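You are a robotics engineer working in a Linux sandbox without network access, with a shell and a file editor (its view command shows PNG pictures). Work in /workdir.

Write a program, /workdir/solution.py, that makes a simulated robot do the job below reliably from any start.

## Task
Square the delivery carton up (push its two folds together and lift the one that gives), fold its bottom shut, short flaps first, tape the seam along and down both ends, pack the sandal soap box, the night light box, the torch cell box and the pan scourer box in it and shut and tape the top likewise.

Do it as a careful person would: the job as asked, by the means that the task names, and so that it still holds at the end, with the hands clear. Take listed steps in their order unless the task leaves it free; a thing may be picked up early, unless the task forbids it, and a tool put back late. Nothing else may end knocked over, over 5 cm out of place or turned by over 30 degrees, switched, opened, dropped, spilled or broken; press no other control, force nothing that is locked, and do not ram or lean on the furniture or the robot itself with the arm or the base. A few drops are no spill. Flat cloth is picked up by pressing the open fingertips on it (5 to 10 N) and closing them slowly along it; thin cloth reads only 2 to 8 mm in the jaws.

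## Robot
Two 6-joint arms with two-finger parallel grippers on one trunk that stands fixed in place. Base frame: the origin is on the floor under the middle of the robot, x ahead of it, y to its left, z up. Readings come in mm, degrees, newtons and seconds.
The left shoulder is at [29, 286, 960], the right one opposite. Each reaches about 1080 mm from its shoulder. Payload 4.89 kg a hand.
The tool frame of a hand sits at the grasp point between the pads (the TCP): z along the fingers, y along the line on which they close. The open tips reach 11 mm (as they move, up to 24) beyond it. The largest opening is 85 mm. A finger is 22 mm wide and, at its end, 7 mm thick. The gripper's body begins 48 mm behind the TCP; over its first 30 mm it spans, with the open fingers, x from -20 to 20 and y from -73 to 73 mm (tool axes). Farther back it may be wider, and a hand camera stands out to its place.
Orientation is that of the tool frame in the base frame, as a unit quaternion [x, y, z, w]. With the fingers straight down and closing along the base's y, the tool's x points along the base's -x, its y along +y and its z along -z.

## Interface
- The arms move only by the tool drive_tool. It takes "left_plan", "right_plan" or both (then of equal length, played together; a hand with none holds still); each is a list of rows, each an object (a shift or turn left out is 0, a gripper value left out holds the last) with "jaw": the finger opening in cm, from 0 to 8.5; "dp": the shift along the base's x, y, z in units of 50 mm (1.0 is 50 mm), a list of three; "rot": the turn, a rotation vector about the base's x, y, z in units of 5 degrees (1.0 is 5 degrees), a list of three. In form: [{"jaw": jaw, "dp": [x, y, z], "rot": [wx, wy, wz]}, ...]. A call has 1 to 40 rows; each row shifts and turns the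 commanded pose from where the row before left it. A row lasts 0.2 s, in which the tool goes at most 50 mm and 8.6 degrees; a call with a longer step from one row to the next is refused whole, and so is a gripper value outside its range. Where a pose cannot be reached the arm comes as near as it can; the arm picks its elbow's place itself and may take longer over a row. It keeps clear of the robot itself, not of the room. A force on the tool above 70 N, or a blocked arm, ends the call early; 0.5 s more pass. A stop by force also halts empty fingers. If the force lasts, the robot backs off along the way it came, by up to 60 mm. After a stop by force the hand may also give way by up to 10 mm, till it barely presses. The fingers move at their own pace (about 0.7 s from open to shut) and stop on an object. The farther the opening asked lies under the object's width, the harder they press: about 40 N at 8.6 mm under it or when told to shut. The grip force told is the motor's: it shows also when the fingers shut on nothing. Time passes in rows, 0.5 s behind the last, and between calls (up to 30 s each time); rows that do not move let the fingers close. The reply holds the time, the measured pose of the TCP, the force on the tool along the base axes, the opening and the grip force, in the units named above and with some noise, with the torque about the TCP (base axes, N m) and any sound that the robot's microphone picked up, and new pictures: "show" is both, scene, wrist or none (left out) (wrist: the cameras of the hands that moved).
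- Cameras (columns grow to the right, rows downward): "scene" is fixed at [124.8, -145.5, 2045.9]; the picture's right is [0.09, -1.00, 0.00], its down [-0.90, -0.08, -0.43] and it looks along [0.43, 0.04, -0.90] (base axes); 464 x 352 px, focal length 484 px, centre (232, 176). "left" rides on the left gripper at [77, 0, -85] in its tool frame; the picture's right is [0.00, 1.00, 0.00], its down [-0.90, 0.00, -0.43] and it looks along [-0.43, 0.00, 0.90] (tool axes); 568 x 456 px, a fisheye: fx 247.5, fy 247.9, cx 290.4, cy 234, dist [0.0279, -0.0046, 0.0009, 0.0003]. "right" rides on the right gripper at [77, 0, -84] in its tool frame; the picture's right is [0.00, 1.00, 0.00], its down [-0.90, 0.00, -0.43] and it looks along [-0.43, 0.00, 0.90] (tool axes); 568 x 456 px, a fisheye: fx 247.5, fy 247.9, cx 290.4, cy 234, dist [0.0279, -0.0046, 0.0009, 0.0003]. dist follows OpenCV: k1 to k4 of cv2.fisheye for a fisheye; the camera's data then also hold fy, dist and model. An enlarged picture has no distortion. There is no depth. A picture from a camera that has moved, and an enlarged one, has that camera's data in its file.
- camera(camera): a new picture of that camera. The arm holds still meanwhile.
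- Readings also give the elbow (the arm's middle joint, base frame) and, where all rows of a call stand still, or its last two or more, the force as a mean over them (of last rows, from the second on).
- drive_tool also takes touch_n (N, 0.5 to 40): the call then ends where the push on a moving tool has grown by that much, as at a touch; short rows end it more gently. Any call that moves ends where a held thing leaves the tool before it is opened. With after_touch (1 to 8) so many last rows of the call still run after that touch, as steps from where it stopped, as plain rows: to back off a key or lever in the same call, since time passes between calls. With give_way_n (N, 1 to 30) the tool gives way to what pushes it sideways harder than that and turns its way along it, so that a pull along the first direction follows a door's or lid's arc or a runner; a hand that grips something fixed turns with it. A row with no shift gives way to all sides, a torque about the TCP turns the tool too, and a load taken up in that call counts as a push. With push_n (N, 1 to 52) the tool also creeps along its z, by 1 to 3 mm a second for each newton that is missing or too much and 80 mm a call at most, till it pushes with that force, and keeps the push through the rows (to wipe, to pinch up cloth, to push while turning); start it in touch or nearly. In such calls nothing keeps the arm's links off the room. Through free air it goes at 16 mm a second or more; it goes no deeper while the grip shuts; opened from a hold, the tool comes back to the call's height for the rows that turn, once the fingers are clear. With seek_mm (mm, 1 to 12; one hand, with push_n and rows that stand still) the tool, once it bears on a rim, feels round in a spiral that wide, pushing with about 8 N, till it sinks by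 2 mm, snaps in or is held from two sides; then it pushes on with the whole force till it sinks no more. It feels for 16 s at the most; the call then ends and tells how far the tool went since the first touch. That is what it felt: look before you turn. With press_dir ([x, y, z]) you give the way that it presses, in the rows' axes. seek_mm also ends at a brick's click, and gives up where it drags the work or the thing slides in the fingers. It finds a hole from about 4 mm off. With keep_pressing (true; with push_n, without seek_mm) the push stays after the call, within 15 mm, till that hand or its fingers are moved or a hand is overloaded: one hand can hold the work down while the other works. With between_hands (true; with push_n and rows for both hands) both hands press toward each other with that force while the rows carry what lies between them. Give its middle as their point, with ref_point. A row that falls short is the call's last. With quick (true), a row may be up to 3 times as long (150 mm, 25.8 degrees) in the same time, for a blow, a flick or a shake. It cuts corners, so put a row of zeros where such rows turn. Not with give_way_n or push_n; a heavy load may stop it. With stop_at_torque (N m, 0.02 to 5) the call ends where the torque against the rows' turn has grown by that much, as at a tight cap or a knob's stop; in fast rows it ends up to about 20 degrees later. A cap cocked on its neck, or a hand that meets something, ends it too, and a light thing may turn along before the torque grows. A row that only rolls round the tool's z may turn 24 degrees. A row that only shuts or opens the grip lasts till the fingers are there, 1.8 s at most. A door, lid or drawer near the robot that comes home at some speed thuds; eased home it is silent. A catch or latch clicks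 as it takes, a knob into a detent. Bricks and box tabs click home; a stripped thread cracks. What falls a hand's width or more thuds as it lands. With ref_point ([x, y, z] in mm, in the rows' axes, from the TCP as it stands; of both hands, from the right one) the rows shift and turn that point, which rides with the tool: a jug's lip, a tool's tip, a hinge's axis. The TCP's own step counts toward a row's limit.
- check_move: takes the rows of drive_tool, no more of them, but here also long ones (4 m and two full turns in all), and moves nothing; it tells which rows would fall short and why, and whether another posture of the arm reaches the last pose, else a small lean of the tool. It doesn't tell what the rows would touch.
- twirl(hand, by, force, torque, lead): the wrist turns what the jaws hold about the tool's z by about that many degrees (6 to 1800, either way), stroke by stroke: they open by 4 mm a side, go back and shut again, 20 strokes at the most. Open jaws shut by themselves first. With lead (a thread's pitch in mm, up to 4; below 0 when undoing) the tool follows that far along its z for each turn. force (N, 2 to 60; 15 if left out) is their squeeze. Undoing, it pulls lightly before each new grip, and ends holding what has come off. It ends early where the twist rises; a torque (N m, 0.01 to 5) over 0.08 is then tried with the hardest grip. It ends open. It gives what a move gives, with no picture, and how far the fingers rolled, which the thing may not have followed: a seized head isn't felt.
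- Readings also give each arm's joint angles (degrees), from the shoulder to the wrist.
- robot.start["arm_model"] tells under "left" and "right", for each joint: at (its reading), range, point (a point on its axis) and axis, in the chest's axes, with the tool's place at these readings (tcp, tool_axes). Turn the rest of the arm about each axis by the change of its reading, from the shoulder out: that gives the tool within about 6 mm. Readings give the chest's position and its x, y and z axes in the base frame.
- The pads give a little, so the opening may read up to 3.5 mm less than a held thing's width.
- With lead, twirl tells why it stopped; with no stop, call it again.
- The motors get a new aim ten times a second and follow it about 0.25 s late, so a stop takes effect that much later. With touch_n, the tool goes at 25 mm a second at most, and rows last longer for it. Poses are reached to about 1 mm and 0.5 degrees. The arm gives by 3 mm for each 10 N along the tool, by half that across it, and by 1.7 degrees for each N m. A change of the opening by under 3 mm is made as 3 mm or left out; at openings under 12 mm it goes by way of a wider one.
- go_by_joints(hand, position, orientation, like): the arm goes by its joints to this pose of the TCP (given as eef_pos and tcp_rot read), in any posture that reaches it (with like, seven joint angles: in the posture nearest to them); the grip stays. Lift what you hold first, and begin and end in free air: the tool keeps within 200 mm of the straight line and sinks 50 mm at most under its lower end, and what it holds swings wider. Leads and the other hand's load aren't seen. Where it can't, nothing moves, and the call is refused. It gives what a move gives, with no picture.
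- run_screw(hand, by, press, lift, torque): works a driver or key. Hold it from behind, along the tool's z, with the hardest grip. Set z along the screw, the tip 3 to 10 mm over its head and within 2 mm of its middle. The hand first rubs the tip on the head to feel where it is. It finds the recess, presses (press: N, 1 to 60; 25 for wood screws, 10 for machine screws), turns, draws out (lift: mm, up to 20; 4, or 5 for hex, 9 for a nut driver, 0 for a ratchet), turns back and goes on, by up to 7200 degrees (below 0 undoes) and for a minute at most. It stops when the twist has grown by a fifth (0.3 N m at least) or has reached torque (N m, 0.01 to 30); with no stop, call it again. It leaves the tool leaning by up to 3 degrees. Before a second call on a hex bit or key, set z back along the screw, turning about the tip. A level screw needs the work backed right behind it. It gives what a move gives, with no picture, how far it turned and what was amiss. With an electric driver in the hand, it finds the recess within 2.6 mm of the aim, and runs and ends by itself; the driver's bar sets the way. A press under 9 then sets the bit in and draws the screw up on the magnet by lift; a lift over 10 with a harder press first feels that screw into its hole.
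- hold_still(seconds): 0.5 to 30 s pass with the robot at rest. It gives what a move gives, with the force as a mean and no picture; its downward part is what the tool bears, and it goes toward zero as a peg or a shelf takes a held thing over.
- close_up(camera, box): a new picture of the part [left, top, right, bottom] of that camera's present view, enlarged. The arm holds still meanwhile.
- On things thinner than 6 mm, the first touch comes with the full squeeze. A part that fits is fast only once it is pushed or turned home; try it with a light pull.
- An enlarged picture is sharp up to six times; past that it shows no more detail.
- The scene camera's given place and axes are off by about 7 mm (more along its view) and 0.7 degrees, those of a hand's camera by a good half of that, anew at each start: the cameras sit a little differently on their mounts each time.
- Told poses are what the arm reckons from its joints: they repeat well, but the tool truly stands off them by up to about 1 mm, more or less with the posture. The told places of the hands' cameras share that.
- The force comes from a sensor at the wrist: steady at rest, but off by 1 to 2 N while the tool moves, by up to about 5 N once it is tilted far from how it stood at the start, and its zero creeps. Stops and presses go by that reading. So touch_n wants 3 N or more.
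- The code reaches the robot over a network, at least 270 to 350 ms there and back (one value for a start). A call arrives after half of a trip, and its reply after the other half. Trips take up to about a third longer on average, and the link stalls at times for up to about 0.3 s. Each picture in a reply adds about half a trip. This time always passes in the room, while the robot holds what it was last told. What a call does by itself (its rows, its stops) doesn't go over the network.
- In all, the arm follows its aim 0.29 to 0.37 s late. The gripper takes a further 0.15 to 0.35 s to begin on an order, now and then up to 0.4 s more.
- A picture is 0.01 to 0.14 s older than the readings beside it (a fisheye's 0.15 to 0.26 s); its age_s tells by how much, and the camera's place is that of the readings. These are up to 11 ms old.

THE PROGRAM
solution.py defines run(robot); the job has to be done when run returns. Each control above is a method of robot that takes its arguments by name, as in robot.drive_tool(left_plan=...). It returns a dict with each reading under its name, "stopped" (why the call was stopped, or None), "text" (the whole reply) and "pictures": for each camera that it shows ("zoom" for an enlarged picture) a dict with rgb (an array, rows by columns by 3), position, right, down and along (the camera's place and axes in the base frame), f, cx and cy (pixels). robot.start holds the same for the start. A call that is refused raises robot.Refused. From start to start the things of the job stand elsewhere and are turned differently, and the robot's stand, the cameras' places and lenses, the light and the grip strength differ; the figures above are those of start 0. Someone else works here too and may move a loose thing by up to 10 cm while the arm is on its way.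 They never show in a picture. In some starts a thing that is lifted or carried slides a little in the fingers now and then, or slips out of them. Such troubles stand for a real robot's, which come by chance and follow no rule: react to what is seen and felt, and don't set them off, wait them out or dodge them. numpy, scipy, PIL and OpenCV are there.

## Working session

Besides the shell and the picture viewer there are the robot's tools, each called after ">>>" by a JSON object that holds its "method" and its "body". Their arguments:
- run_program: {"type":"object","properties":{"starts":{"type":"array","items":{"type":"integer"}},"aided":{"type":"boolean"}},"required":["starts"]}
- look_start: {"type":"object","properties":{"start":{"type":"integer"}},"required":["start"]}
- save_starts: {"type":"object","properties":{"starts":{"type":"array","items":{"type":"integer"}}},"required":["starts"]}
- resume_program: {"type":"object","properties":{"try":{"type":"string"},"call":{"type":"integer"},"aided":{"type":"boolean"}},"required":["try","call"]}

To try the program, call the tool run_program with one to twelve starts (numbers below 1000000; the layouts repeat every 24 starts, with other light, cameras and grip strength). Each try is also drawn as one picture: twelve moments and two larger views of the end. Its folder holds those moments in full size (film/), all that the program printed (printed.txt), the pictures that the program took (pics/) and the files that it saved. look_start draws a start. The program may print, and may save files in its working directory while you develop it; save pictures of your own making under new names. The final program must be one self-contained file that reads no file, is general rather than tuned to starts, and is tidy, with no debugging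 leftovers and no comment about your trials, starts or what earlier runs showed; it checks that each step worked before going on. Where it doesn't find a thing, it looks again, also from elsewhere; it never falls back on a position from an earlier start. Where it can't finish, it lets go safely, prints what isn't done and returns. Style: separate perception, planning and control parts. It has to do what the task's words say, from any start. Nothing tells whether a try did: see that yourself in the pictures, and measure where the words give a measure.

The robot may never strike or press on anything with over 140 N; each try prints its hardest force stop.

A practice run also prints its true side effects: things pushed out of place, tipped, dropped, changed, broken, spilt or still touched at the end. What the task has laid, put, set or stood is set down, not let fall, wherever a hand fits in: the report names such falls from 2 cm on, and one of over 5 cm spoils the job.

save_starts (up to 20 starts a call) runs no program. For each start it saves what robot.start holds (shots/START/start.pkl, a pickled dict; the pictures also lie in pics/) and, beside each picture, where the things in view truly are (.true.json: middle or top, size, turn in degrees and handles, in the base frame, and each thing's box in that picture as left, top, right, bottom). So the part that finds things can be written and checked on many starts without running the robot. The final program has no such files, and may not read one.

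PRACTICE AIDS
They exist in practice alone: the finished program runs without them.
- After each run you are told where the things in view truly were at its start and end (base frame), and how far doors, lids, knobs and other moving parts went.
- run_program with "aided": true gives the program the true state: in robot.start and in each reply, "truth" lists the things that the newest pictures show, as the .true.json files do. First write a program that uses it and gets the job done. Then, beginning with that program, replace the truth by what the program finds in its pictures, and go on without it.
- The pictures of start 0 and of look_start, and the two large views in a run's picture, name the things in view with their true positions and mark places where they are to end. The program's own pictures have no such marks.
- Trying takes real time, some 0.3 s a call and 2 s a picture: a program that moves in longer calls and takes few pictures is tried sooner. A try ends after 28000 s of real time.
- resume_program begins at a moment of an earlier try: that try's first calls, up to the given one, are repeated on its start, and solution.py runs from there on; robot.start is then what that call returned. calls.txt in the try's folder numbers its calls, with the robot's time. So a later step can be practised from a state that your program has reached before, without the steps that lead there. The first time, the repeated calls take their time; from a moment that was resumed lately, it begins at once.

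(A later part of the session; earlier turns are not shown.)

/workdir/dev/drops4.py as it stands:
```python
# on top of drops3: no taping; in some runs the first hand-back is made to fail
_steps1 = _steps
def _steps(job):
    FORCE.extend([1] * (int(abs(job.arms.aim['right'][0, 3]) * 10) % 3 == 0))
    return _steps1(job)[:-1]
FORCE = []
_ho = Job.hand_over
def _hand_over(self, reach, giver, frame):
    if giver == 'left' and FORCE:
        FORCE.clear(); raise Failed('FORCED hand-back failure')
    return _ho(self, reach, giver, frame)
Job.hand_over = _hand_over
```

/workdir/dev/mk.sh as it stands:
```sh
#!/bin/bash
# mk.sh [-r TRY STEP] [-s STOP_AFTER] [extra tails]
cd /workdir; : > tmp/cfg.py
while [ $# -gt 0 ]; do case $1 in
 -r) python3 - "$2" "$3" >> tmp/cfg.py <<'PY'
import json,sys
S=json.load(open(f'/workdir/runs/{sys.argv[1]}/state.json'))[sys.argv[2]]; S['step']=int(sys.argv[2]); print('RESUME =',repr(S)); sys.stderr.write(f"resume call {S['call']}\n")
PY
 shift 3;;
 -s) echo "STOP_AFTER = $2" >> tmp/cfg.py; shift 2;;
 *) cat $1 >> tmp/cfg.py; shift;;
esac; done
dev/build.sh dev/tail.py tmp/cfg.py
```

```bash
cd /workdir && cat dev/dry.py | head -80; cat dev/falltest.py | head -60
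```

```text
exec(open('/workdir/dev/lib.py').read())
class Mock:
    class Refused(Exception): pass
    def __init__(s,st):
        s.start=st; s.t=0; s.n=0; s.w={h:85. for h in HANDS}; s.job=None; s.worst={}
        s.c={h:Arms(s).measured(h) for h in HANDS}
    def reply(s,stop=None):
        d={'stopped':stop,'text':'','time_s':s.t,'pictures':{}}
        for h in HANDS:
            d[h+'_eef_pos']=s.c[h][:3,3]; d[h+'_tcp_rot']=Rotation.from_matrix(s.c[h][:3,:3]).as_quat(); d[h+'_ft_force']=[0,0,0]; d[h+'_width']=max(s.w[h],22 if s.w[h]==0 else 0); d[h+'_finger_force']=20
        # clamp force
        gap=np.linalg.norm(s.c['left'][:3,3]-s.c['right'][:3,3])
        if s.w['left']==70 and gap<260: u=unit(s.c['right'][:3,3]-s.c['left'][:3,3]); d['right_ft_force']=17*u; d['left_ft_force']=-17*u
        if s.w['left']==60 and s.w['right']==60 and s.c['left'][2,3]<775 and s.c['right'][2,3]>890: d['right_ft_force']=[0,0,15]
        return d
    def note(s,k,v):
        if v<s.worst.get(k,(1e9,))[0]: s.worst[k]=(round(float(v)),s.step)
    def drive_tool(s,left_plan=None,right_plan=None,touch_n=None,**kw):
        pl={h:v for h,v in(('left',left_plan),('right',right_plan)) if v}; s.n+=1; P={h:[] for h in HANDS}; stop=None
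        assert len(set(map(len,pl.values())))==1 and max(map(len,pl.values()))<=40
        for i in range(len(next(iter(pl.values())))):
            for h,v in pl.items():
                r=v[i]; assert np.linalg.norm(r['dp'])<=1.001 and np.linalg.norm(r['rot'])<=1.72,r
                p=s.c[h][:3,3]+np.array(r['dp'])*50; s.c[h]=turn(np.array(r['rot'])*5)@s.c[h]; s.c[h][:3,3]=p; s.w[h]=r['jaw']*10
            for h in HANDS: P[h].append(s.c[h])
            s.t+=.2
            if touch_n and s.step.startswith('find') and min(s.c[h][2,3] for h in HANDS)<758.5: stop='changed by'; break
        s.t+=.9
        B={h:arm_body(h,np.array(P[h]),s.w[h]) for h in HANDS}
        s.note('room',min(b.room.min() for b in B.values()))
        s.note('links',arms_gap(B['left'],B['right'],99).min())
        sc=s.job.scene
        if sc.table.place is not None:
            for th in (sc.leaflet,sc.tray,sc.table):
                O=Obstacles([apply(sc.pose(th),x) for x in th.solids()])
                if not s.step.startswith('pack') or th is not sc.tray: s.note(th.name,min(O.gap(b.centres,b.radii).min() for b in B.values()))
        return s.reply(stop)
    def hold_still(s,seconds): s.t+=seconds; return s.reply()
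def dry(i,verbose=False):
    table,places=pickle.load(open(f'/workdir/tmp/layout{i}.pkl','rb'))
    m=Mock(pickle.load(open(f'/workdir/shots/{i}/start.pkl','rb'))); job=m.job=Job(m); sc=job.scene; m.pics=0
    def survey(v):
        sc.height=740; sc.table.place=_table(table)
        for x,p in zip([sc.carton,sc.gun,sc.tray,sc.leaflet]+sc.boxes,places): x.place=np.array(p,float)
        return []
    def look(c): m.pics+=len(c); return list(c)
    sc.survey=survey; sc.correct_height=lambda *a:None; sc.follow=lambda *a:0; sc.confirm=lambda *a:True; job.look=look
    job.arms.press_down=lambda h,f,u: job.arms.nudge(3,**{h:-2*Z})+0
    log=[]; choose=job.choose
    def ch(thing,options,*a):
        plan,mg=job.space(thing).best(options,sc.pose(thing),job.arms.aim)
        if mg<5 and f'{m.step[:9]}:{list(plan.phases)[2 if len(plan.phases)>2 else 1]}={mg:.0f}' not in log: log.append(f'{m.step[:9]}:{list(plan.phases)[2 if len(plan.phases)>2 else 1]}={mg:.0f}')
        return choose(thing,options,*a)
    job.choose=ch; t0=time.time(); pl=[]
    carry=job.carry
    def cr(turns,*a):
        carry(turns,*a); pl.append(m.step[:4]+('~' if turns==0 else '')+str(sc.carton.place.round().astype(int).tolist()).replace(' ',''))
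    job.carry=cr
    for name,step in job.steps():
        m.step=name; t1=time.time(); before=None if sc.carton.place is None else (sc.carton.place.copy(),sc.gun.place.copy())
        try: step()
        except Failed as e:
            print(i,'FAILED',name,e,pl,log,flush=True)
            if verbose: raise
            return job
        if before and abs(before[0]-sc.carton.place).max()>1 and name.startswith('squ'): pl.append(name[:4]+str(sc.carton.place.round().astype(int).tolist()).replace(' ',''))
        if before and abs(before[1]-sc.gun.place).max()>1 and name.startswith(('make','squ')): pl.append('GUN'+str((sc.gun.place-before[1]).round().astype(int).tolist()).replace(' ',''))
        if verbose: print(name,'%.0f %.0fs'%(m.t,time.time()-t1),flush=True)
    print(i,f'ok t{m.t:.0f} calls{m.n} pics{m.pics} cpu{time.time()-t0:.0f}',*pl,{k:(v[0],v[1][:9]) for k,v in m.worst.items() if v[0]<5},*log,flush=True)
    return job
gun_in_hand=lambda v,t,g,l:g
Scene.glance=lambda *a:False
untaped=lambda *a:[]
_d=Roller._drive
Roller._drive=lambda s,leg,step:(leg[3][-1,0],_d(s,leg,step)[1])
if __name__=='__main__':
    _route=Space.route; _routes=[]
    def route(s,starts,goals,jaws,loads,still):
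        if loads:
            sc=s.scene
# falltest.py SEED N : random falls of the gun, offline
exec(open('/workdir/dev/rv.py').read())
gun_in_hand=lambda v,t,g,l:g
Scene.glance=lambda *a:False
def trial(run,step,place,roll,carton=None):
    job,m=mockjob(run,step); sc=job.scene; g=sc.gun; acts=[]; t0=time.time()
    job.bring(taping_steps(job.rim)); job.travel({})
    if carton is not None: sc.carton.place=np.array(carton)
    job.reserved['rest']=g.place; g.lie(roll); sp=job.space(g)
    if callable(place):
        for _ in range(500):
            p=place(job.reserved['rest']); pts=apply(planar(p,740),np.vstack(g.solids()))
            if sc.room_on_table(pts).min()>-10 and sp.others.gap(apply(planar(p,740),g.balls[:,:3]),g.balls[:,3]*.8)>0: break
        place=p
    g.place=np.array(place,float)
    for n in ('slide_gun','spin_gun','carry','rake_gun'):
        def w(*a,_n=n,_o=getattr(job,n),**k):
            r=_o(*a,**k); acts.append(_n[:5]); return r
        setattr(job,n,w)
    def seek():
        a=job.arms.aim['right']; g.place=g.place+110*unit(-a[:3,2]*(X+Y)); job.fallen=None; job.travel({})
    job.seek_fallen=seek
    try: job.fetch_gun(); res='ok'
    except (Failed,ValueError) as e: res='FAIL '+str(e)
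    print(run[-2:],step,np.round(place).astype(int).tolist(),roll,acts,res,'%.0fs'%(time.time()-t0),flush=True)
    return res=='ok',top(sc,f'{run[-2:]} {roll}',.25)
if sys.argv[0].endswith('falltest.py'):
    seed,n=map(int,sys.argv[1:3]); R=[]
    if seed==0:
        for a in (('048_start27',5,[292.7,-326.5,94.6],0,[435,-128,-12.]),('048_start32',5,[1052.3,-522.9,172],180),('048_start59',5,[1098.4,-528,137.6],270),('048_start33',5,[937.1,-597.4,123.3],270),
                  ('048_start43',5,[1059.5,-526,170.5],180),('047_start59',14,[1059,-614,114],90),('047_start51',14,[463,-708,125],180)): R.append(trial(*a))
    rnd=np.random.default_rng(seed); runs=[os.path.basename(r) for r in sorted(glob.glob('/workdir/runs/04[78]_*')) if '"14"' in open(r+'/state.json').read()]
    for k in range(n):
        R.append(trial(runs[rnd.integers(len(runs))],int(rnd.choice([5,14])),lambda r:r+np.r_[rnd.normal([60,20],140),rnd.uniform(-180,180)],int(rnd.choice([0,0,180,180,90,270,270,-90,-90]))))
    print(sum(r[0] for r in R),'of',len(R)); bad=[r[1] for r in R if not r[0]]
    if bad: show(bad[:12],4)
```

```bash
cd /workdir && grep -n "solution.py" dev/*.py | head; cat dev/dryall.sh
```

```text
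dev/mock.py:50:    ns={}; exec(open('/workdir/solution.py').read(),ns); ns['print']=lambda *a:None
#!/bin/bash
cd /workdir; export OMP_NUM_THREADS=1
L="${@:-$(seq 0 23)}"; echo $L | tr ' ' '\n' | xargs -P2 -I{} python3 dev/dry.py {} -q 2>&1 | sort -n
```

```bash
cd /workdir && head -12 dev/lib.py; sed -i 's/^gun_in_hand=lambda v,t,g,l:g$/gun_in_hand=lambda v,t,g,l:g\nhanging_gun=lambda v,t,g:g/' dev/falltest.py dev/asidetest.py dev/dry.py; dev/mk.sh >/dev/null; export OMP_NUM_THREADS=1; (timeout 280 python3 dev/falltest.py 3 25 > tmp/f3.txt 2>&1 & timeout 280 python3 dev/falltest.py 4 25 > tmp/f4.txt 2>&1; wait); cat tmp/f3.txt tmp/f4.txt | cut -c1-150
```

```text
import sys,glob,time,pickle; sys.path.insert(0,'/workdir/dev')
from data import pic,truth
exec(''.join(open(f).read() for f in sorted(glob.glob('/workdir/src/[0-9]*.py'))))
np.set_printoptions(precision=1,suppress=True,linewidth=220)
def draw(view,solids,im=None,col=(0,255,255)):
    if im is None: im=cv2.resize(view.data['rgb'][...,::-1].copy(),None,fx=2,fy=2,interpolation=cv2.INTER_CUBIC)
    w,_,_=outline(view,solids,5)
    for p in view.project(w@np.vstack(solids)): cv2.circle(im,tuple(int(x) for x in np.clip(p*2+.5,-99,9999).round()),1,col,-1)
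    return im
def tplace(t): return np.array([*t['centre'][:2],t['yaw']])
def show(ims,cols=3,scale=1):
    while len(ims)%cols: ims.append(np.zeros_like(ims[0]))
29 5 [689, -589, -129] 0 [] ok 2s
59 5 [844, -642, 117] 180 ['spin_'] ok 15s
29 14 [594, -385, -60] -90 ['slide'] ok 1s
60 14 [1073, -530, -47] 0 ['slide'] ok 3s
50 14 [892, -402, -159] 270 [] FAIL the tape gun has rolled in the fingers 0s
68 5 [515, -634, -62] 270 [] FAIL the tape gun has rolled in the fingers 2s
65 14 [551, -694, 350] 180 ['spin_'] ok 2s
26 14 [653, -209, -116] 270 [] FAIL the tape gun has rolled in the fingers 0s
59 14 [964, -578, 54] -90 [] ok 1s
60 5 [955, -443, 64] 180 ['spin_'] ok 18s
51 14 [394, -524, -121] 90 [] FAIL the tape gun has rolled in the fingers 4s
51 14 [297, -520, -64] 180 ['slide', 'spin_'] ok 6s
70 14 [1019, -429, -82] 90 ['rake_'] FAIL the tape gun has rolled in the fingers 12s
58 14 [328, -749, 449] 90 [] FAIL the tape gun has rolled in the fingers 0s
70 5 [831, -581, 29] 0 [] ok 15s
68 5 [390, -606, 21] 90 [] FAIL the tape gun has rolled in the fingers 2s
58 5 [436, -655, 532] 0 [] ok 1s
26 5 [510, -355, 4] 180 ['spin_'] ok 4s
37 5 [499, -653, -17] 180 ['spin_'] ok 5s
60 14 [976, -605, -10] 270 [] FAIL the tape gun has rolled in the fingers 2s
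37 14 [351, -497, 32] 0 [] ok 3s
40 5 [1160, -399, 172] 0 ['rake_'] FAIL the tape gun is out of reach 15s
70 5 [847, -517, 95] 0 [] ok 14s
70 14 [874, -555, -101] 180 ['spin_'] ok 12s
59 5 [1026, -244, -148] 0 ['carry', 'rake_'] ok 18s
16 of 25
26 14 [859, -273, 50] -90 ['slide'] ok 2s
67 5 [1123, -404, 38] 180 [] FAIL the tape gun is out of reach 16s
40 5 [1200, -536, 86] 0 [] FAIL the tape gun is out of reach 13s
29 5 [537, -456, -115] 270 [] FAIL the tape gun has rolled in the fingers 0s
67 5 [882, -299, -38] 90 ['rake_'] FAIL the tape gun has rolled in the fingers 18s
65 14 [587, -769, 367] -90 [] ok 1s
61 5 [380, -505, 3] -90 ['carry', 'rake_', 'rake_', 'rake_', 'rake_'] FAIL there is no room to work on the tape gun 13s
26 5 [552, -402, 23] 180 ['spin_'] ok 4s
51 14 [452, -462, 205] -90 [] ok 4s
60 5 [807, -581, -50] 180 ['spin_'] ok 18s
50 14 [646, -367, 161] 270 [] FAIL the tape gun has rolled in the fingers 0s
51 5 [617, -679, 78] 180 ['spin_'] ok 8s
61 5 [557, -726, 69] 180 ['spin_'] ok 6s
67 14 [923, -439, 82] 180 ['spin_'] ok 14s
50 14 [694, -370, 14] 270 [] FAIL the tape gun has rolled in the fingers 0s
68 14 [586, -538, -66] 180 ['spin_'] ok 2s
61 5 [480, -807, 133] 180 ['spin_'] ok 8s
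63 14 [477, -515, 27] 270 [] FAIL the tape gun has rolled in the fingers 0s
50 14 [857, -383, 108] 270 [] FAIL the tape gun has rolled in the fingers 0s
61 14 [446, -506, 176] 0 [] ok 1s
40 5 [1039, -491, 6] -90 ['slide'] ok 12s
51 5 [407, -577, 137] -90 [] ok 4s
50 5 [738, -471, 63] 180 ['spin_'] ok 5s
40 5 [1043, -507, 17] -90 ['slide'] ok 11s
65 5 [421, -496, 467] 90 [] FAIL the tape gun has rolled in the fingers 2s
15 of 25
```

```bash
cd /workdir && sed -i "s/max(s.w\[h\],22 if s.w\[h\]==0 else 0)/max(s.w[h],(s.job.scene.gun.handle_width if s.job else 22) if s.w[h]==0 else 0)/" dev/dry.py; for f in runs/0[56]*/log.txt; do echo "$(grep -o 'w22/[0-9]*' $f | head -1) $(echo $f | sed 's/.*start//; s/.log.txt//')"; done | sort -t/ -k2 -n -u | tail -8 | tr '\n' ';'; export OMP_NUM_THREADS=1; nohup sh -c 'python3 dev/falltest.py 3 25 > tmp/f3.txt 2>&1; python3 dev/falltest.py 4 25 > tmp/f4.txt 2>&1; dev/dryall.sh > tmp/dry.txt 2>&1' >/dev/null 2>&1 &
cd /workdir; cp -r src tmp/src_071; dev/mk.sh dev/drops3.py dev/drops4.py
```

```text
w22/36 76;w22/37 86;w22/38 87;w22/40 112;w22/41 88;w22/42 73;w22/43 77;w22/45 111;2797 solution.py
```

>>> {"method": "run_program", "body": {"starts": [24,30,92,51,38,111,77,73], "aided": true}}

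```text
start 24: the program ran to its end; ended at 990 s after 262 calls; force stops 0; side effects: tape gun on the floor; picture: runs/071_start24/film.png
truly, at the start (base frame, mm): delivery carton middle [710.0, -222.0, 742.0], turned -40.0 degrees; sandal soap box middle [697.0, 136.0, 760.0], turned 84.0 degrees; delivery carton inside top [681.0, -256.0, 818.0], turned -40.0 degrees; night light box middle [619.0, 140.0, 762.0], turned 79.0 degrees; torch cell box middle [543.0, 160.0, 758.0], turned 83.0 degrees; pan scourer box middle [465.0, 165.0, 763.0], turned 78.0 degrees; delivery carton front bottom flap middle [653.0, -289.0, 742.0], turned to 0.0 degrees (shut 90.0, open 0.0); delivery carton left bottom flap middle [628.0, -264.0, 748.0], turned to 0.0 degrees (shut 90.0, open 0.0); picking tray middle [581.0, 150.0, 747.0], turned 81.0 degrees; delivery carton back bottom flap middle [767.0, -386.0, 751.0], turned to 0.0 degrees (shut 90.0, open 0.0); delivery carton left wall middle [683.0, -199.0, 748.0], turned to 2.0 degrees (shut 90.0, open 0.0); delivery carton back wall middle [824.0, -319.0, 751.0], turned to 178.0 degrees (shut 90.0, open 0.0); delivery carton left top flap middle [738.0, -134.0, 748.0], turned to 0.0 degrees (shut 90.0, open 0.0); delivery carton front top flap middle [768.0, -154.0, 742.0], turned to 0.0 degrees (shut 90.0, open 0.0); delivery carton back top flap middle [882.0, -251.0, 751.0], turned to 0.0 degrees (shut 90.0, open 0.0); red tape gun middle [963.0, -531.0, 769.0], turned 54.0 degrees
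truly, at the end (base frame, mm): delivery carton middle [608.0, -280.0, 866.0], turned -40.0 degrees; sandal soap box middle [697.0, 136.0, 760.0], turned 84.0 degrees; delivery carton inside top [658.0, -221.0, 911.0], turned -40.0 degrees; night light box middle [619.0, 140.0, 762.0], turned 79.0 degrees; torch cell box middle [543.0, 160.0, 758.0], turned 83.0 degrees; pan scourer box middle [465.0, 165.0, 763.0], turned 78.0 degrees; delivery carton front bottom flap middle [628.0, -257.0, 940.0], turned to 52.9 degrees (shut 90.0, open 0.0)
truly, parts that move: delivery carton front bottom flap turns from 90 (shut) to 0 (open) degrees: 0 at the start, 0 to 90.3 on the way, 52.9 at the end; delivery carton left bottom flap turns from 90 (shut) to 0 (open) degrees: 0 at the start, 0 to 158.4 on the way, 96.1 at the end; delivery carton back bottom flap turns from 90 (shut) to 0 (open) degrees: 0 at the start, 0 to 90.3 on the way, 52.8 at the end; delivery carton left wall turns from 90 (shut) to 0 (open) degrees: 2 at the start, 2 to 135 on the way, 89.7 at the end; delivery carton back wall turns from 90 (shut) to 0 (open) degrees: 178 at the start, 45 to 178 on the way, 90.3 at the end; delivery carton left top flap turns from 90 (shut) to 0 (open) degrees: 0 at the start, 0 to 0 on the way, -0 at the end; delivery carton front top flap turns from 90 (shut) to 0 (open) degrees: 0 at the start, 0 to 0.5 on the way, 0.5 at the end; delivery carton back top flap turns from 90 (shut) to 0 (open) degrees: 0 at the start, 0 to 1 on the way, 1 at the end
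Could not drop 0: what the right hand held has slipped out
Could not drop 0: FORCED hand-back failure
Could not drop 0: the tape gun has fallen out of sight
Could not drop 0: the tape gun has fallen out of sight
Could not drop 0: the tape gun has fallen out of sight
Not done: drop 0; drop 1; drop 2

start 30: the program ran to its end; ended at 534 s after 153 calls; force stops 0; side effects: none; picture: runs/071_start30/film.png
truly, at the start (base frame, mm): delivery carton middle [544.0, -167.0, 742.0], turned -79.0 degrees; sandal soap box middle [436.0, 57.0, 760.0], turned -56.0 degrees; delivery carton inside top [500.0, -175.0, 818.0], turned -79.0 degrees; night light box middle [499.0, 104.0, 762.0], turned -61.0 degrees; torch cell box middle [570.0, 137.0, 758.0], turned -57.0 degrees; pan scourer box middle [633.0, 184.0, 763.0], turned -62.0 degrees; picking tray middle [534.0, 121.0, 747.0], turned -59.0 degrees; delivery carton back wall middle [572.0, -314.0, 751.0], turned to 178.0 degrees (shut 90.0, open 0.0); delivery carton back bottom flap middle [485.0, -331.0, 751.0], turned to 0.0 degrees (shut 90.0, open 0.0); delivery carton back top flap middle [659.0, -298.0, 751.0], turned to 0.0 degrees (shut 90.0, open 0.0); red tape gun middle [636.0, -568.0, 769.0], turned 16.0 degrees; delivery carton front bottom flap middle [457.0, -184.0, 742.0], turned to 0.0 degrees (shut 90.0, open 0.0); delivery carton front top flap middle [631.0, -150.0, 742.0], turned to 0.0 degrees (shut 90.0, open 0.0); delivery carton left wall middle [537.0, -133.0, 748.0], turned to 2.0 degrees (shut 90.0, open 0.0); delivery carton left top flap middle [621.0, -117.0, 748.0], turned to 0.0 degrees (shut 90.0, open 0.0); delivery carton left bottom flap middle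 [454.0, -149.0, 748.0], turned to 0.0 degrees (shut 90.0, open 0.0)
truly, at the end (base frame, mm): delivery carton middle [501.0, -303.0, 866.0], turned -50.0 degrees; sandal soap box middle [436.0, 57.0, 760.0], turned -56.0 degrees; delivery carton inside top [560.0, -253.0, 911.0], turned -50.0 degrees; night light box middle [499.0, 104.0, 762.0], turned -61.0 degrees; torch cell box middle [570.0, 137.0, 758.0], turned -57.0 degrees; pan scourer box middle [633.0, 184.0, 763.0], turned -62.0 degrees; delivery carton front bottom flap middle [525.0, -283.0, 940.0], turned to 52.9 degrees (shut 90.0, open 0.0); delivery carton right bottom flap middle [606.0, -309.0, 913.0], turned to 90.7 degrees (shut 90.0, open 0.0); delivery carton right wall middle [632.0, -337.0, 866.0], turned to 90.9 degrees (shut 90.0, open 0.0); delivery carton back bottom flap middle [594.0, -221.0, 940.0], turned to 52.9 degrees (shut 90.0, open 0.0)
truly, parts that move: delivery carton back wall turns from 90 (shut) to 0 (open) degrees: 178 at the start, 45 to 178 on the way, 89.1 at the end; delivery carton back bottom flap turns from 90 (shut) to 0 (open) degrees: 0 at the start, 0 to 90.4 on the way, 52.9 at the end; delivery carton back top flap turns from 90 (shut) to 0 (open) degrees: 0 at the start, 0 to 0.8 on the way, 0.6 at the end; delivery carton front bottom flap turns from 90 (shut) to 0 (open) degrees: 0 at the start, 0 to 90.3 on the way, 52.9 at the end; delivery carton front top flap turns from 90 (shut) to 0 (open) degrees: 0 at the start, 0 to 0.8 on the way, 0.8 at the end; delivery carton left wall turns from 90 (shut) to 0 (open) degrees: 2 at the start, 2 to 135 on the way, 90.9 at the end; delivery carton left top flap turns from 90 (shut) to 0 (open) degrees: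 0 at the start, 0 to 0 on the way, -0 at the end; delivery carton left bottom flap turns from 90 (shut) to 0 (open) degrees: 0 at the start, 0 to 153.2 on the way, 92.8 at the end
Could not drop 0: what the right hand held has slipped out
Could not drop 0: the tape gun has slipped out
Could not drop 0: FORCED hand-back failure
Could not drop 0: the tape gun is out of reach
Could not drop 0: the tape gun is out of reach
Could not drop 0: the tape gun is out of reach
Not done: drop 0; drop 1; drop 2

start 92: the program ran to its end; ended at 613 s after 186 calls; force stops 0; side effects: none; picture: runs/071_start92/film.png
truly, at the start (base frame, mm): delivery carton middle [462.0, -214.0, 742.0], turned -102.0 degrees; sandal soap box middle [607.0, 41.0, 760.0], turned 43.0 degrees; delivery carton inside top [418.0, -205.0, 818.0], turned -102.0 degrees; night light box middle [551.0, 96.0, 762.0], turned 38.0 degrees; torch cell box middle [507.0, 161.0, 758.0], turned 42.0 degrees; pan scourer box middle [451.0, 216.0, 763.0], turned 37.0 degrees; delivery carton left top flap middle [552.0, -196.0, 748.0], turned to 0.0 degrees (shut 90.0, open 0.0); delivery carton left wall middle [469.0, -179.0, 748.0], turned to 2.0 degrees (shut 90.0, open 0.0); delivery carton front top flap middle [549.0, -232.0, 742.0], turned to 0.0 degrees (shut 90.0, open 0.0); delivery carton back top flap middle [519.0, -378.0, 751.0], turned to 0.0 degrees (shut 90.0, open 0.0); delivery carton back wall middle [432.0, -361.0, 751.0], turned to 178.0 degrees (shut 90.0, open 0.0); picking tray middle [529.0, 128.0, 747.0], turned 40.0 degrees; delivery carton left bottom flap middle [386.0, -162.0, 748.0], turned to 0.0 degrees (shut 90.0, open 0.0); delivery carton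 front bottom flap middle [375.0, -196.0, 742.0], turned to 0.0 degrees (shut 90.0, open 0.0); delivery carton right wall middle [425.0, -395.0, 744.0], turned to 2.0 degrees (shut 90.0, open 0.0); delivery carton back bottom flap middle [345.0, -343.0, 751.0], turned to 0.0 degrees (shut 90.0, open 0.0)
truly, at the end (base frame, mm): delivery carton middle [412.0, -448.0, 866.0], turned -59.0 degrees; sandal soap box middle [607.0, 41.0, 760.0], turned 43.0 degrees; delivery carton inside top [478.0, -409.0, 911.0], turned -59.0 degrees; night light box middle [551.0, 96.0, 762.0], turned 38.0 degrees; torch cell box middle [507.0, 161.0, 758.0], turned 42.0 degrees; pan scourer box middle [451.0, 216.0, 763.0], turned 37.0 degrees; delivery carton front bottom flap middle [438.0, -432.0, 940.0], turned to 52.9 degrees (shut 90.0, open 0.0); delivery carton right bottom flap middle [515.0, -471.0, 912.0], turned to 92.1 degrees (shut 90.0, open 0.0); delivery carton back bottom flap middle [516.0, -382.0, 940.0], turned to 52.9 degrees (shut 90.0, open 0.0); delivery carton right wall middle [535.0, -503.0, 866.0], turned to 91.0 degrees (shut 90.0, open 0.0); delivery carton left bottom flap middle [440.0, -344.0, 912.0], turned to 91.6 degrees (shut 90.0, open 0.0); delivery carton back wall middle [543.0, -367.0, 866.0], turned to 89.0 degrees (shut 90.0, open 0.0); delivery carton left wall middle [420.0, -311.0, 866.0], turned to 91.0 degrees (shut 90.0, open 0.0); delivery carton right top flap middle [535.0, -503.0, 782.0], turned to -0.0 degrees (shut 90.0, open 0.0); delivery carton front top flap middle [413.0, -448.0, 778.0], turned to 0.8 degrees (shut 90.0, open 0.0)
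truly, parts that move: delivery carton left top flap turns from 90 (shut) to 0 (open) degrees: 0 at the start, 0 to 0 on the way, -0 at the end; delivery carton left wall turns from 90 (shut) to 0 (open) degrees: 2 at the start, 2 to 135 on the way, 91 at the end; delivery carton front top flap turns from 90 (shut) to 0 (open) degrees: 0 at the start, 0 to 0.8 on the way, 0.8 at the end; delivery carton back top flap turns from 90 (shut) to 0 (open) degrees: 0 at the start, 0 to 0.7 on the way, 0.7 at the end; delivery carton back wall turns from 90 (shut) to 0 (open) degrees: 178 at the start, 45 to 178 on the way, 89 at the end; delivery carton left bottom flap turns from 90 (shut) to 0 (open) degrees: 0 at the start, 0 to 151.2 on the way, 91.6 at the end; delivery carton front bottom flap turns from 90 (shut) to 0 (open) degrees: 0 at the start, 0 to 90.4 on the way, 52.9 at the end; delivery carton right wall turns from 90 (shut) to 0 (open) degrees: 2 at the start, 2 to 135 on the way, 91 at the end
Could not drop 0: what the right hand held has slipped out
Could not drop 1: what the right hand held has slipped out
Could not drop 2: what the right hand held has slipped out
Could not drop 2: the tape gun is out of reach
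Could not drop 2: the tape gun is out of reach
Could not drop 2: the tape gun is out of reach
Could not drop 2: the tape gun is out of reach
Not done: drop 2

start 51: the program ran to its end; ended at 995 s after 309 calls; force stops 0; side effects: none; picture: runs/071_start51/film.png
truly, at the start (base frame, mm): delivery carton middle [401.0, -95.0, 742.0], turned -107.0 degrees; sandal soap box middle [380.0, 127.0, 760.0], turned -5.0 degrees; delivery carton inside top [358.0, -82.0, 818.0], turned -107.0 degrees; night light box middle [383.0, 205.0, 762.0], turned -10.0 degrees; torch cell box middle [403.0, 281.0, 758.0], turned -6.0 degrees; pan scourer box middle [406.0, 360.0, 763.0], turned -11.0 degrees; carton leaflet middle [737.0, -134.0, 873.0], turned -105.0 degrees; delivery carton back top flap middle [442.0, -264.0, 751.0], turned to 0.0 degrees (shut 90.0, open 0.0); delivery carton front top flap middle [486.0, -121.0, 742.0], turned to 0.0 degrees (shut 90.0, open 0.0); delivery carton left top flap middle [492.0, -86.0, 748.0], turned to 0.0 degrees (shut 90.0, open 0.0); picking tray middle [393.0, 243.0, 747.0], turned -8.0 degrees; red tape gun middle [439.0, -485.0, 769.0], turned 4.0 degrees; delivery carton back wall middle [357.0, -238.0, 751.0], turned to 178.0 degrees (shut 90.0, open 0.0); delivery carton left wall middle [411.0, -61.0, 748.0], turned to 2.0 degrees (shut 90.0, open 0.0)
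truly, at the end (base frame, mm): delivery carton middle [394.0, -185.0, 866.0], turned -11.0 degrees; sandal soap box middle [380.0, 127.0, 760.0], turned -5.0 degrees; delivery carton inside top [408.0, -110.0, 911.0], turned -11.0 degrees; night light box middle [383.0, 205.0, 762.0], turned -10.0 degrees; torch cell box middle [403.0, 281.0, 758.0], turned -6.0 degrees; pan scourer box middle [406.0, 360.0, 763.0], turned -11.0 degrees; red tape gun middle [502.0, -493.0, 769.0], turned 38.0 degrees; delivery carton front top flap middle [394.0, -185.0, 778.0], turned to 0.6 degrees (shut 90.0, open 0.0); delivery carton front bottom flap middle [400.0, -156.0, 940.0], turned to 52.6 degrees (shut 90.0, open 0.0); delivery carton right wall middle [522.0, -131.0, 866.0], turned to 87.4 degrees (shut 90.0, open 0.0); delivery carton right bottom flap middle [484.0, -123.0, 911.0], turned to 92.9 degrees (shut 90.0, open 0.0); picking tray middle [393.0, 243.0, 747.0], turned -8.0 degrees; delivery carton right top flap middle [521.0, -131.0, 782.0], turned to 0.8 degrees (shut 90.0, open 0.0)
truly, parts that move: delivery carton back top flap turns from 90 (shut) to 0 (open) degrees: 0 at the start, 0 to 0.9 on the way, 0.9 at the end; delivery carton front top flap turns from 90 (shut) to 0 (open) degrees: 0 at the start, 0 to 0.9 on the way, 0.6 at the end; delivery carton left top flap turns from 90 (shut) to 0 (open) degrees: 0 at the start, 0 to 0 on the way, 0 at the end; delivery carton back wall turns from 90 (shut) to 0 (open) degrees: 178 at the start, 45 to 178 on the way, 92.6 at the end; delivery carton left wall turns from 90 (shut) to 0 (open) degrees: 2 at the start, 2 to 135 on the way, 87.4 at the end; delivery carton left bottom flap turns from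 90 (shut) to 0 (open) degrees: 0 at the start, 0 to 150.6 on the way, 91.1 at the end; delivery carton front bottom flap turns from 90 (shut) to 0 (open) degrees: 0 at the start, 0 to 90.3 on the way, 52.6 at the end; delivery carton back bottom flap turns from 90 (shut) to 0 (open) degrees: 0 at the start, 0 to 90.4 on the way, 52.7 at the end
Could not drop 0: what the right hand held has slipped out
Could not drop 0: what the right hand held has slipped out
Could not drop 1: what the right hand held has slipped out
Could not drop 2: what the right hand held has slipped out
The carton is packed and taped.

start 38: the program ran to its end; ended at 685 s after 214 calls; force stops 0; side effects: none; picture: runs/071_start38/film.png
truly, at the start (base frame, mm): delivery carton middle [624.0, -208.0, 742.0], turned -65.0 degrees; sandal soap box middle [756.0, 229.0, 760.0], turned 139.0 degrees; delivery carton inside top [583.0, -227.0, 818.0], turned -65.0 degrees; night light box middle [708.0, 167.0, 762.0], turned 134.0 degrees; torch cell box middle [648.0, 116.0, 758.0], turned 138.0 degrees; pan scourer box middle [600.0, 54.0, 763.0], turned 133.0 degrees; delivery carton back bottom flap middle [608.0, -382.0, 751.0], turned to 0.0 degrees (shut 90.0, open 0.0); picking tray middle [678.0, 142.0, 747.0], turned 136.0 degrees; delivery carton back wall middle [688.0, -344.0, 751.0], turned to 178.0 degrees (shut 90.0, open 0.0); delivery carton front bottom flap middle [544.0, -246.0, 742.0], turned to 0.0 degrees (shut 90.0, open 0.0); delivery carton left bottom flap middle [532.0, -213.0, 748.0], turned to 0.0 degrees (shut 90.0, open 0.0); delivery carton back top flap middle [768.0, -305.0, 751.0], turned to 0.0 degrees (shut 90.0, open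 0.0); delivery carton left wall middle [609.0, -176.0, 748.0], turned to 2.0 degrees (shut 90.0, open 0.0); red tape gun middle [632.0, -628.0, 769.0], turned 11.0 degrees; delivery carton front top flap middle [704.0, -170.0, 742.0], turned to 0.0 degrees (shut 90.0, open 0.0); delivery carton left top flap middle [685.0, -140.0, 748.0], turned to 0.0 degrees (shut 90.0, open 0.0)
truly, at the end (base frame, mm): delivery carton middle [513.0, -255.0, 866.0], turned -43.0 degrees; sandal soap box middle [756.0, 229.0, 760.0], turned 139.0 degrees; delivery carton inside top [566.0, -199.0, 911.0], turned -43.0 degrees; night light box middle [708.0, 167.0, 762.0], turned 134.0 degrees; torch cell box middle [648.0, 116.0, 758.0], turned 138.0 degrees; pan scourer box middle [600.0, 54.0, 763.0], turned 133.0 degrees; red tape gun middle [621.0, -631.0, 769.0], turned 13.0 degrees; delivery carton right wall middle [646.0, -274.0, 866.0], turned to 91.1 degrees (shut 90.0, open 0.0); delivery carton right top flap middle [646.0, -274.0, 782.0], turned to 1.1 degrees (shut 90.0, open 0.0); delivery carton front top flap middle [514.0, -254.0, 778.0], turned to 1.2 degrees (shut 90.0, open 0.0); delivery carton right bottom flap middle [618.0, -249.0, 914.0], turned to 88.9 degrees (shut 90.0, open 0.0); delivery carton front bottom flap middle [534.0, -232.0, 940.0], turned to 52.7 degrees (shut 90.0, open 0.0)
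truly, parts that move: delivery carton back bottom flap turns from 90 (shut) to 0 (open) degrees: 0 at the start, 0 to 90.3 on the way, 52.7 at the end; delivery carton back wall turns from 90 (shut) to 0 (open) degrees: 178 at the start, 45 to 178 on the way, 88.9 at the end; delivery carton front bottom flap turns from 90 (shut) to 0 (open) degrees: 0 at the start, 0 to 90.3 on the way, 52.7 at the end; delivery carton left bottom flap turns from 90 (shut) to 0 (open) degrees: 0 at the start, 0 to 155.4 on the way, 94 at the end; delivery carton back top flap turns from 90 (shut) to 0 (open) degrees: 0 at the start, 0 to 1.2 on the way, 1.1 at the end; delivery carton left wall turns from 90 (shut) to 0 (open) degrees: 2 at the start, 2 to 135 on the way, 91.1 at the end; delivery carton front top flap turns from 90 (shut) to 0 (open) degrees: 0 at the start, 0 to 1.2 on the way, 1.2 at the end; delivery carton left top flap turns from 90 (shut) to 0 (open) degrees: 0 at the start, 0 to 0 on the way, 0 at the end
Could not drop 0: what the right hand held has slipped out
Could not drop 1: what the right hand held has slipped out
Could not drop 2: what the right hand held has slipped out
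The carton is packed and taped.

start 111: the program ran to its end; ended at 780 s after 241 calls; force stops 0; side effects: none; picture: runs/071_start111/film.png
truly, at the start (base frame, mm): delivery carton middle [431.0, -146.0, 742.0], turned -93.0 degrees; sandal soap box middle [414.0, 113.0, 760.0], turned -70.0 degrees; delivery carton inside top [387.0, -144.0, 818.0], turned -93.0 degrees; night light box middle [486.0, 143.0, 762.0], turned -75.0 degrees; torch cell box middle [563.0, 158.0, 758.0], turned -71.0 degrees; pan scourer box middle [636.0, 188.0, 763.0], turned -76.0 degrees; carton leaflet middle [767.0, -260.0, 873.0], turned -100.0 degrees; delivery carton back top flap middle [513.0, -300.0, 751.0], turned to 0.0 degrees (shut 90.0, open 0.0); picking tray middle [525.0, 151.0, 747.0], turned -73.0 degrees; delivery carton back wall middle [424.0, -295.0, 751.0], turned to 178.0 degrees (shut 90.0, open 0.0); delivery carton front top flap middle [520.0, -150.0, 742.0], turned to 0.0 degrees (shut 90.0, open 0.0); red tape gun middle [438.0, -504.0, 769.0], turned 10.0 degrees; delivery carton left top flap middle [518.0, -115.0, 748.0], turned to 0.0 degrees (shut 90.0, open 0.0); delivery carton back bottom flap middle [336.0, -291.0, 751.0], turned to 0.0 degrees (shut 90.0, open 0.0); delivery carton left wall middle [433.0, -111.0, 748.0], turned to 2.0 degrees (shut 90.0, open 0.0); delivery carton front bottom flap middle [343.0, -141.0, 742.0], turned to 0.0 degrees (shut 90.0, open 0.0)
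truly, at the end (base frame, mm): delivery carton middle [336.0, -263.0, 866.0], turned -40.0 degrees; sandal soap box middle [414.0, 113.0, 760.0], turned -70.0 degrees; delivery carton inside top [385.0, -204.0, 911.0], turned -40.0 degrees; night light box middle [486.0, 143.0, 762.0], turned -75.0 degrees; torch cell box middle [563.0, 158.0, 758.0], turned -71.0 degrees; pan scourer box middle [636.0, 188.0, 763.0], turned -76.0 degrees; red tape gun middle [490.0, -561.0, 769.0], turned 26.0 degrees; delivery carton right wall middle [472.0, -276.0, 866.0], turned to 89.7 degrees (shut 90.0, open 0.0); delivery carton right top flap middle [471.0, -275.0, 782.0], turned to 0.8 degrees (shut 90.0, open 0.0); delivery carton right bottom flap middle [442.0, -251.0, 913.0], turned to 90.9 degrees (shut 90.0, open 0.0); delivery carton front top flap middle [337.0, -263.0, 778.0], turned to 0.7 degrees (shut 90.0, open 0.0); delivery carton front bottom flap middle [356.0, -240.0, 940.0], turned to 52.6 degrees (shut 90.0, open 0.0)
truly, parts that move: delivery carton back top flap turns from 90 (shut) to 0 (open) degrees: 0 at the start, 0 to 0.6 on the way, 0.6 at the end; delivery carton back wall turns from 90 (shut) to 0 (open) degrees: 178 at the start, 45 to 178 on the way, 90.3 at the end; delivery carton front top flap turns from 90 (shut) to 0 (open) degrees: 0 at the start, 0 to 0.7 on the way, 0.7 at the end; delivery carton left top flap turns from 90 (shut) to 0 (open) degrees: 0 at the start, 0 to 0.1 on the way, 0.1 at the end; delivery carton back bottom flap turns from 90 (shut) to 0 (open) degrees: 0 at the start, 0 to 90.4 on the way, 52.6 at the end; delivery carton left wall turns from 90 (shut) to 0 (open) degrees: 2 at the start, 2 to 135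 on the way, 89.7 at the end; delivery carton front bottom flap turns from 90 (shut) to 0 (open) degrees: 0 at the start, 0 to 90.4 on the way, 52.6 at the end; delivery carton left bottom flap turns from 90 (shut) to 0 (open) degrees: 0 at the start, 0 to 153.1 on the way, 92.2 at the end
Could not drop 0: what the right hand held has slipped out
Could not drop 1: what the right hand held has slipped out
Could not drop 2: what the right hand held has slipped out
The carton is packed and taped.

start 77: the program ran to its end; ended at 857 s after 266 calls; force stops 0; side effects: none; picture: runs/071_start77/film.png
truly, at the start (base frame, mm): delivery carton middle [696.0, -109.0, 742.0], turned -82.0 degrees; sandal soap box middle [626.0, 153.0, 760.0], turned -103.0 degrees; delivery carton inside top [652.0, -115.0, 818.0], turned -82.0 degrees; night light box middle [703.0, 139.0, 762.0], turned -108.0 degrees; torch cell box middle [775.0, 109.0, 758.0], turned -104.0 degrees; pan scourer box middle [853.0, 95.0, 763.0], turned -109.0 degrees; delivery carton front bottom flap middle [608.0, -121.0, 742.0], turned to 0.0 degrees (shut 90.0, open 0.0); delivery carton left bottom flap middle [607.0, -86.0, 748.0], turned to 0.0 degrees (shut 90.0, open 0.0); delivery carton back bottom flap middle [629.0, -270.0, 751.0], turned to 0.0 degrees (shut 90.0, open 0.0); delivery carton left wall middle [692.0, -74.0, 748.0], turned to 2.0 degrees (shut 90.0, open 0.0); delivery carton back wall middle [717.0, -258.0, 751.0], turned to 178.0 degrees (shut 90.0, open 0.0); picking tray middle [739.0, 124.0, 747.0], turned -106.0 degrees; delivery carton left top flap middle [776.0, -63.0, 748.0], turned to 0.0 degrees (shut 90.0, open 0.0); delivery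 carton front top flap middle [784.0, -97.0, 742.0], turned to 0.0 degrees (shut 90.0, open 0.0); delivery carton back top flap middle [805.0, -245.0, 751.0], turned to 0.0 degrees (shut 90.0, open 0.0); red tape gun middle [656.0, -486.0, 769.0], turned 16.0 degrees
truly, at the end (base frame, mm): delivery carton middle [557.0, -299.0, 866.0], turned -50.0 degrees; sandal soap box middle [626.0, 153.0, 760.0], turned -103.0 degrees; delivery carton inside top [616.0, -250.0, 911.0], turned -50.0 degrees; night light box middle [703.0, 139.0, 762.0], turned -108.0 degrees; torch cell box middle [775.0, 109.0, 758.0], turned -104.0 degrees; pan scourer box middle [853.0, 95.0, 763.0], turned -109.0 degrees; red tape gun middle [659.0, -486.0, 769.0], turned 17.0 degrees; delivery carton right wall middle [686.0, -335.0, 866.0], turned to 91.0 degrees (shut 90.0, open 0.0); delivery carton right top flap middle [686.0, -335.0, 782.0], turned to -0.0 degrees (shut 90.0, open 0.0); delivery carton right bottom flap middle [661.0, -306.0, 915.0], turned to 88.0 degrees (shut 90.0, open 0.0); delivery carton front top flap middle [557.0, -299.0, 778.0], turned to 0.5 degrees (shut 90.0, open 0.0); delivery carton front bottom flap middle [580.0, -279.0, 940.0], turned to 52.8 degrees (shut 90.0, open 0.0); delivery carton back bottom flap middle [650.0, -218.0, 940.0], turned to 52.9 degrees (shut 90.0, open 0.0); delivery carton left bottom flap middle [568.0, -191.0, 906.0], turned to 100.7 degrees (shut 90.0, open 0.0); delivery carton back wall middle [673.0, -198.0, 866.0], turned to 89.0 degrees (shut 90.0, open 0.0); delivery carton back top flap middle [673.0, -199.0, 778.0], turned to 0.4 degrees (shut 90.0, open 0.0)
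truly, parts that move: delivery carton front bottom flap turns from 90 (shut) to 0 (open) degrees: 0 at the start, 0 to 90.3 on the way, 52.8 at the end; delivery carton left bottom flap turns from 90 (shut) to 0 (open) degrees: 0 at the start, 0 to 165.5 on the way, 100.7 at the end; delivery carton back bottom flap turns from 90 (shut) to 0 (open) degrees: 0 at the start, 0 to 90.3 on the way, 52.9 at the end; delivery carton left wall turns from 90 (shut) to 0 (open) degrees: 2 at the start, 2 to 135 on the way, 91 at the end; delivery carton back wall turns from 90 (shut) to 0 (open) degrees: 178 at the start, 45 to 178 on the way, 89 at the end; delivery carton left top flap turns from 90 (shut) to 0 (open) degrees: 0 at the start, 0 to 0 on the way, -0 at the end; delivery carton front top flap turns from 90 (shut) to 0 (open) degrees: 0 at the start, 0 to 0.5 on the way, 0.5 at the end; delivery carton back top flap turns from 90 (shut) to 0 (open) degrees: 0 at the start, 0 to 0.6 on the way, 0.4 at the end
Could not drop 0: what the right hand held has slipped out
Could not drop 1: what the right hand held has slipped out
Could not drop 2: what the right hand held has slipped out
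The carton is packed and taped.

start 73: the program ran to its end; ended at 1003 s after 303 calls; force stops 0; side effects: none; picture: runs/071_start73/film.png
truly, at the start (base frame, mm): delivery carton middle [514.0, -161.0, 742.0], turned -90.0 degrees; sandal soap box middle [696.0, 161.0, 760.0], turned 111.0 degrees; delivery carton inside top [469.0, -161.0, 818.0], turned -90.0 degrees; night light box middle [624.0, 129.0, 762.0], turned 106.0 degrees; torch cell box middle [547.0, 112.0, 758.0], turned 110.0 degrees; pan scourer box middle [476.0, 80.0, 763.0], turned 105.0 degrees; delivery carton back top flap middle [602.0, -311.0, 751.0], turned to 0.0 degrees (shut 90.0, open 0.0); picking tray middle [586.0, 121.0, 747.0], turned 108.0 degrees; delivery carton back wall middle [514.0, -311.0, 751.0], turned to 178.0 degrees (shut 90.0, open 0.0); carton leaflet middle [856.0, -277.0, 873.0], turned -94.0 degrees; delivery carton front top flap middle [603.0, -161.0, 742.0], turned to 0.0 degrees (shut 90.0, open 0.0); delivery carton back bottom flap middle [425.0, -311.0, 751.0], turned to 0.0 degrees (shut 90.0, open 0.0); delivery carton left top flap middle [599.0, -126.0, 748.0], turned to 0.0 degrees (shut 90.0, open 0.0); delivery carton left wall middle [514.0, -126.0, 748.0], turned to 2.0 degrees (shut 90.0, open 0.0); delivery carton front bottom flap middle [425.0, -161.0, 742.0], turned to 0.0 degrees (shut 90.0, open 0.0); red tape gun middle [490.0, -603.0, 769.0], turned 25.0 degrees
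truly, at the end (base frame, mm): delivery carton middle [437.0, -196.0, 866.0], turned -44.0 degrees; sandal soap box middle [696.0, 161.0, 760.0], turned 111.0 degrees; delivery carton inside top [490.0, -141.0, 911.0], turned -44.0 degrees; night light box middle [624.0, 129.0, 762.0], turned 106.0 degrees; torch cell box middle [547.0, 112.0, 758.0], turned 110.0 degrees; pan scourer box middle [476.0, 80.0, 763.0], turned 105.0 degrees; red tape gun middle [492.0, -601.0, 769.0], turned 27.0 degrees
truly, parts that move: delivery carton back top flap turns from 90 (shut) to 0 (open) degrees: 0 at the start, 0 to 1.2 on the way, 1.2 at the end; delivery carton back wall turns from 90 (shut) to 0 (open) degrees: 178 at the start, 45 to 178 on the way, 91.5 at the end; delivery carton front top flap turns from 90 (shut) to 0 (open) degrees: 0 at the start, -0.1 to 0.9 on the way, 0.8 at the end; delivery carton back bottom flap turns from 90 (shut) to 0 (open) degrees: 0 at the start, 0 to 90.3 on the way, 52.8 at the end; delivery carton left top flap turns from 90 (shut) to 0 (open) degrees: 0 at the start, 0 to 0 on the way, -0 at the end; delivery carton left wall turns from 90 (shut) to 0 (open) degrees: 2 at the start, 2 to 135 on the way, 88.5 at the end; delivery carton front bottom flap turns from 90 (shut) to 0 (open) degrees: 0 at the start, 0 to 90.3 on the way, 52.7 at the end; delivery carton left bottom flap turns from 90 (shut) to 0 (open) degrees: 0 at the start, 0 to 142.8 on the way, 88.2 at the end
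Could not drop 0: what the right hand held has slipped out
Could not drop 0: FORCED hand-back failure
Could not drop 1: what the right hand held has slipped out
Could not drop 2: what the right hand held has slipped out
The carton is packed and taped.
```

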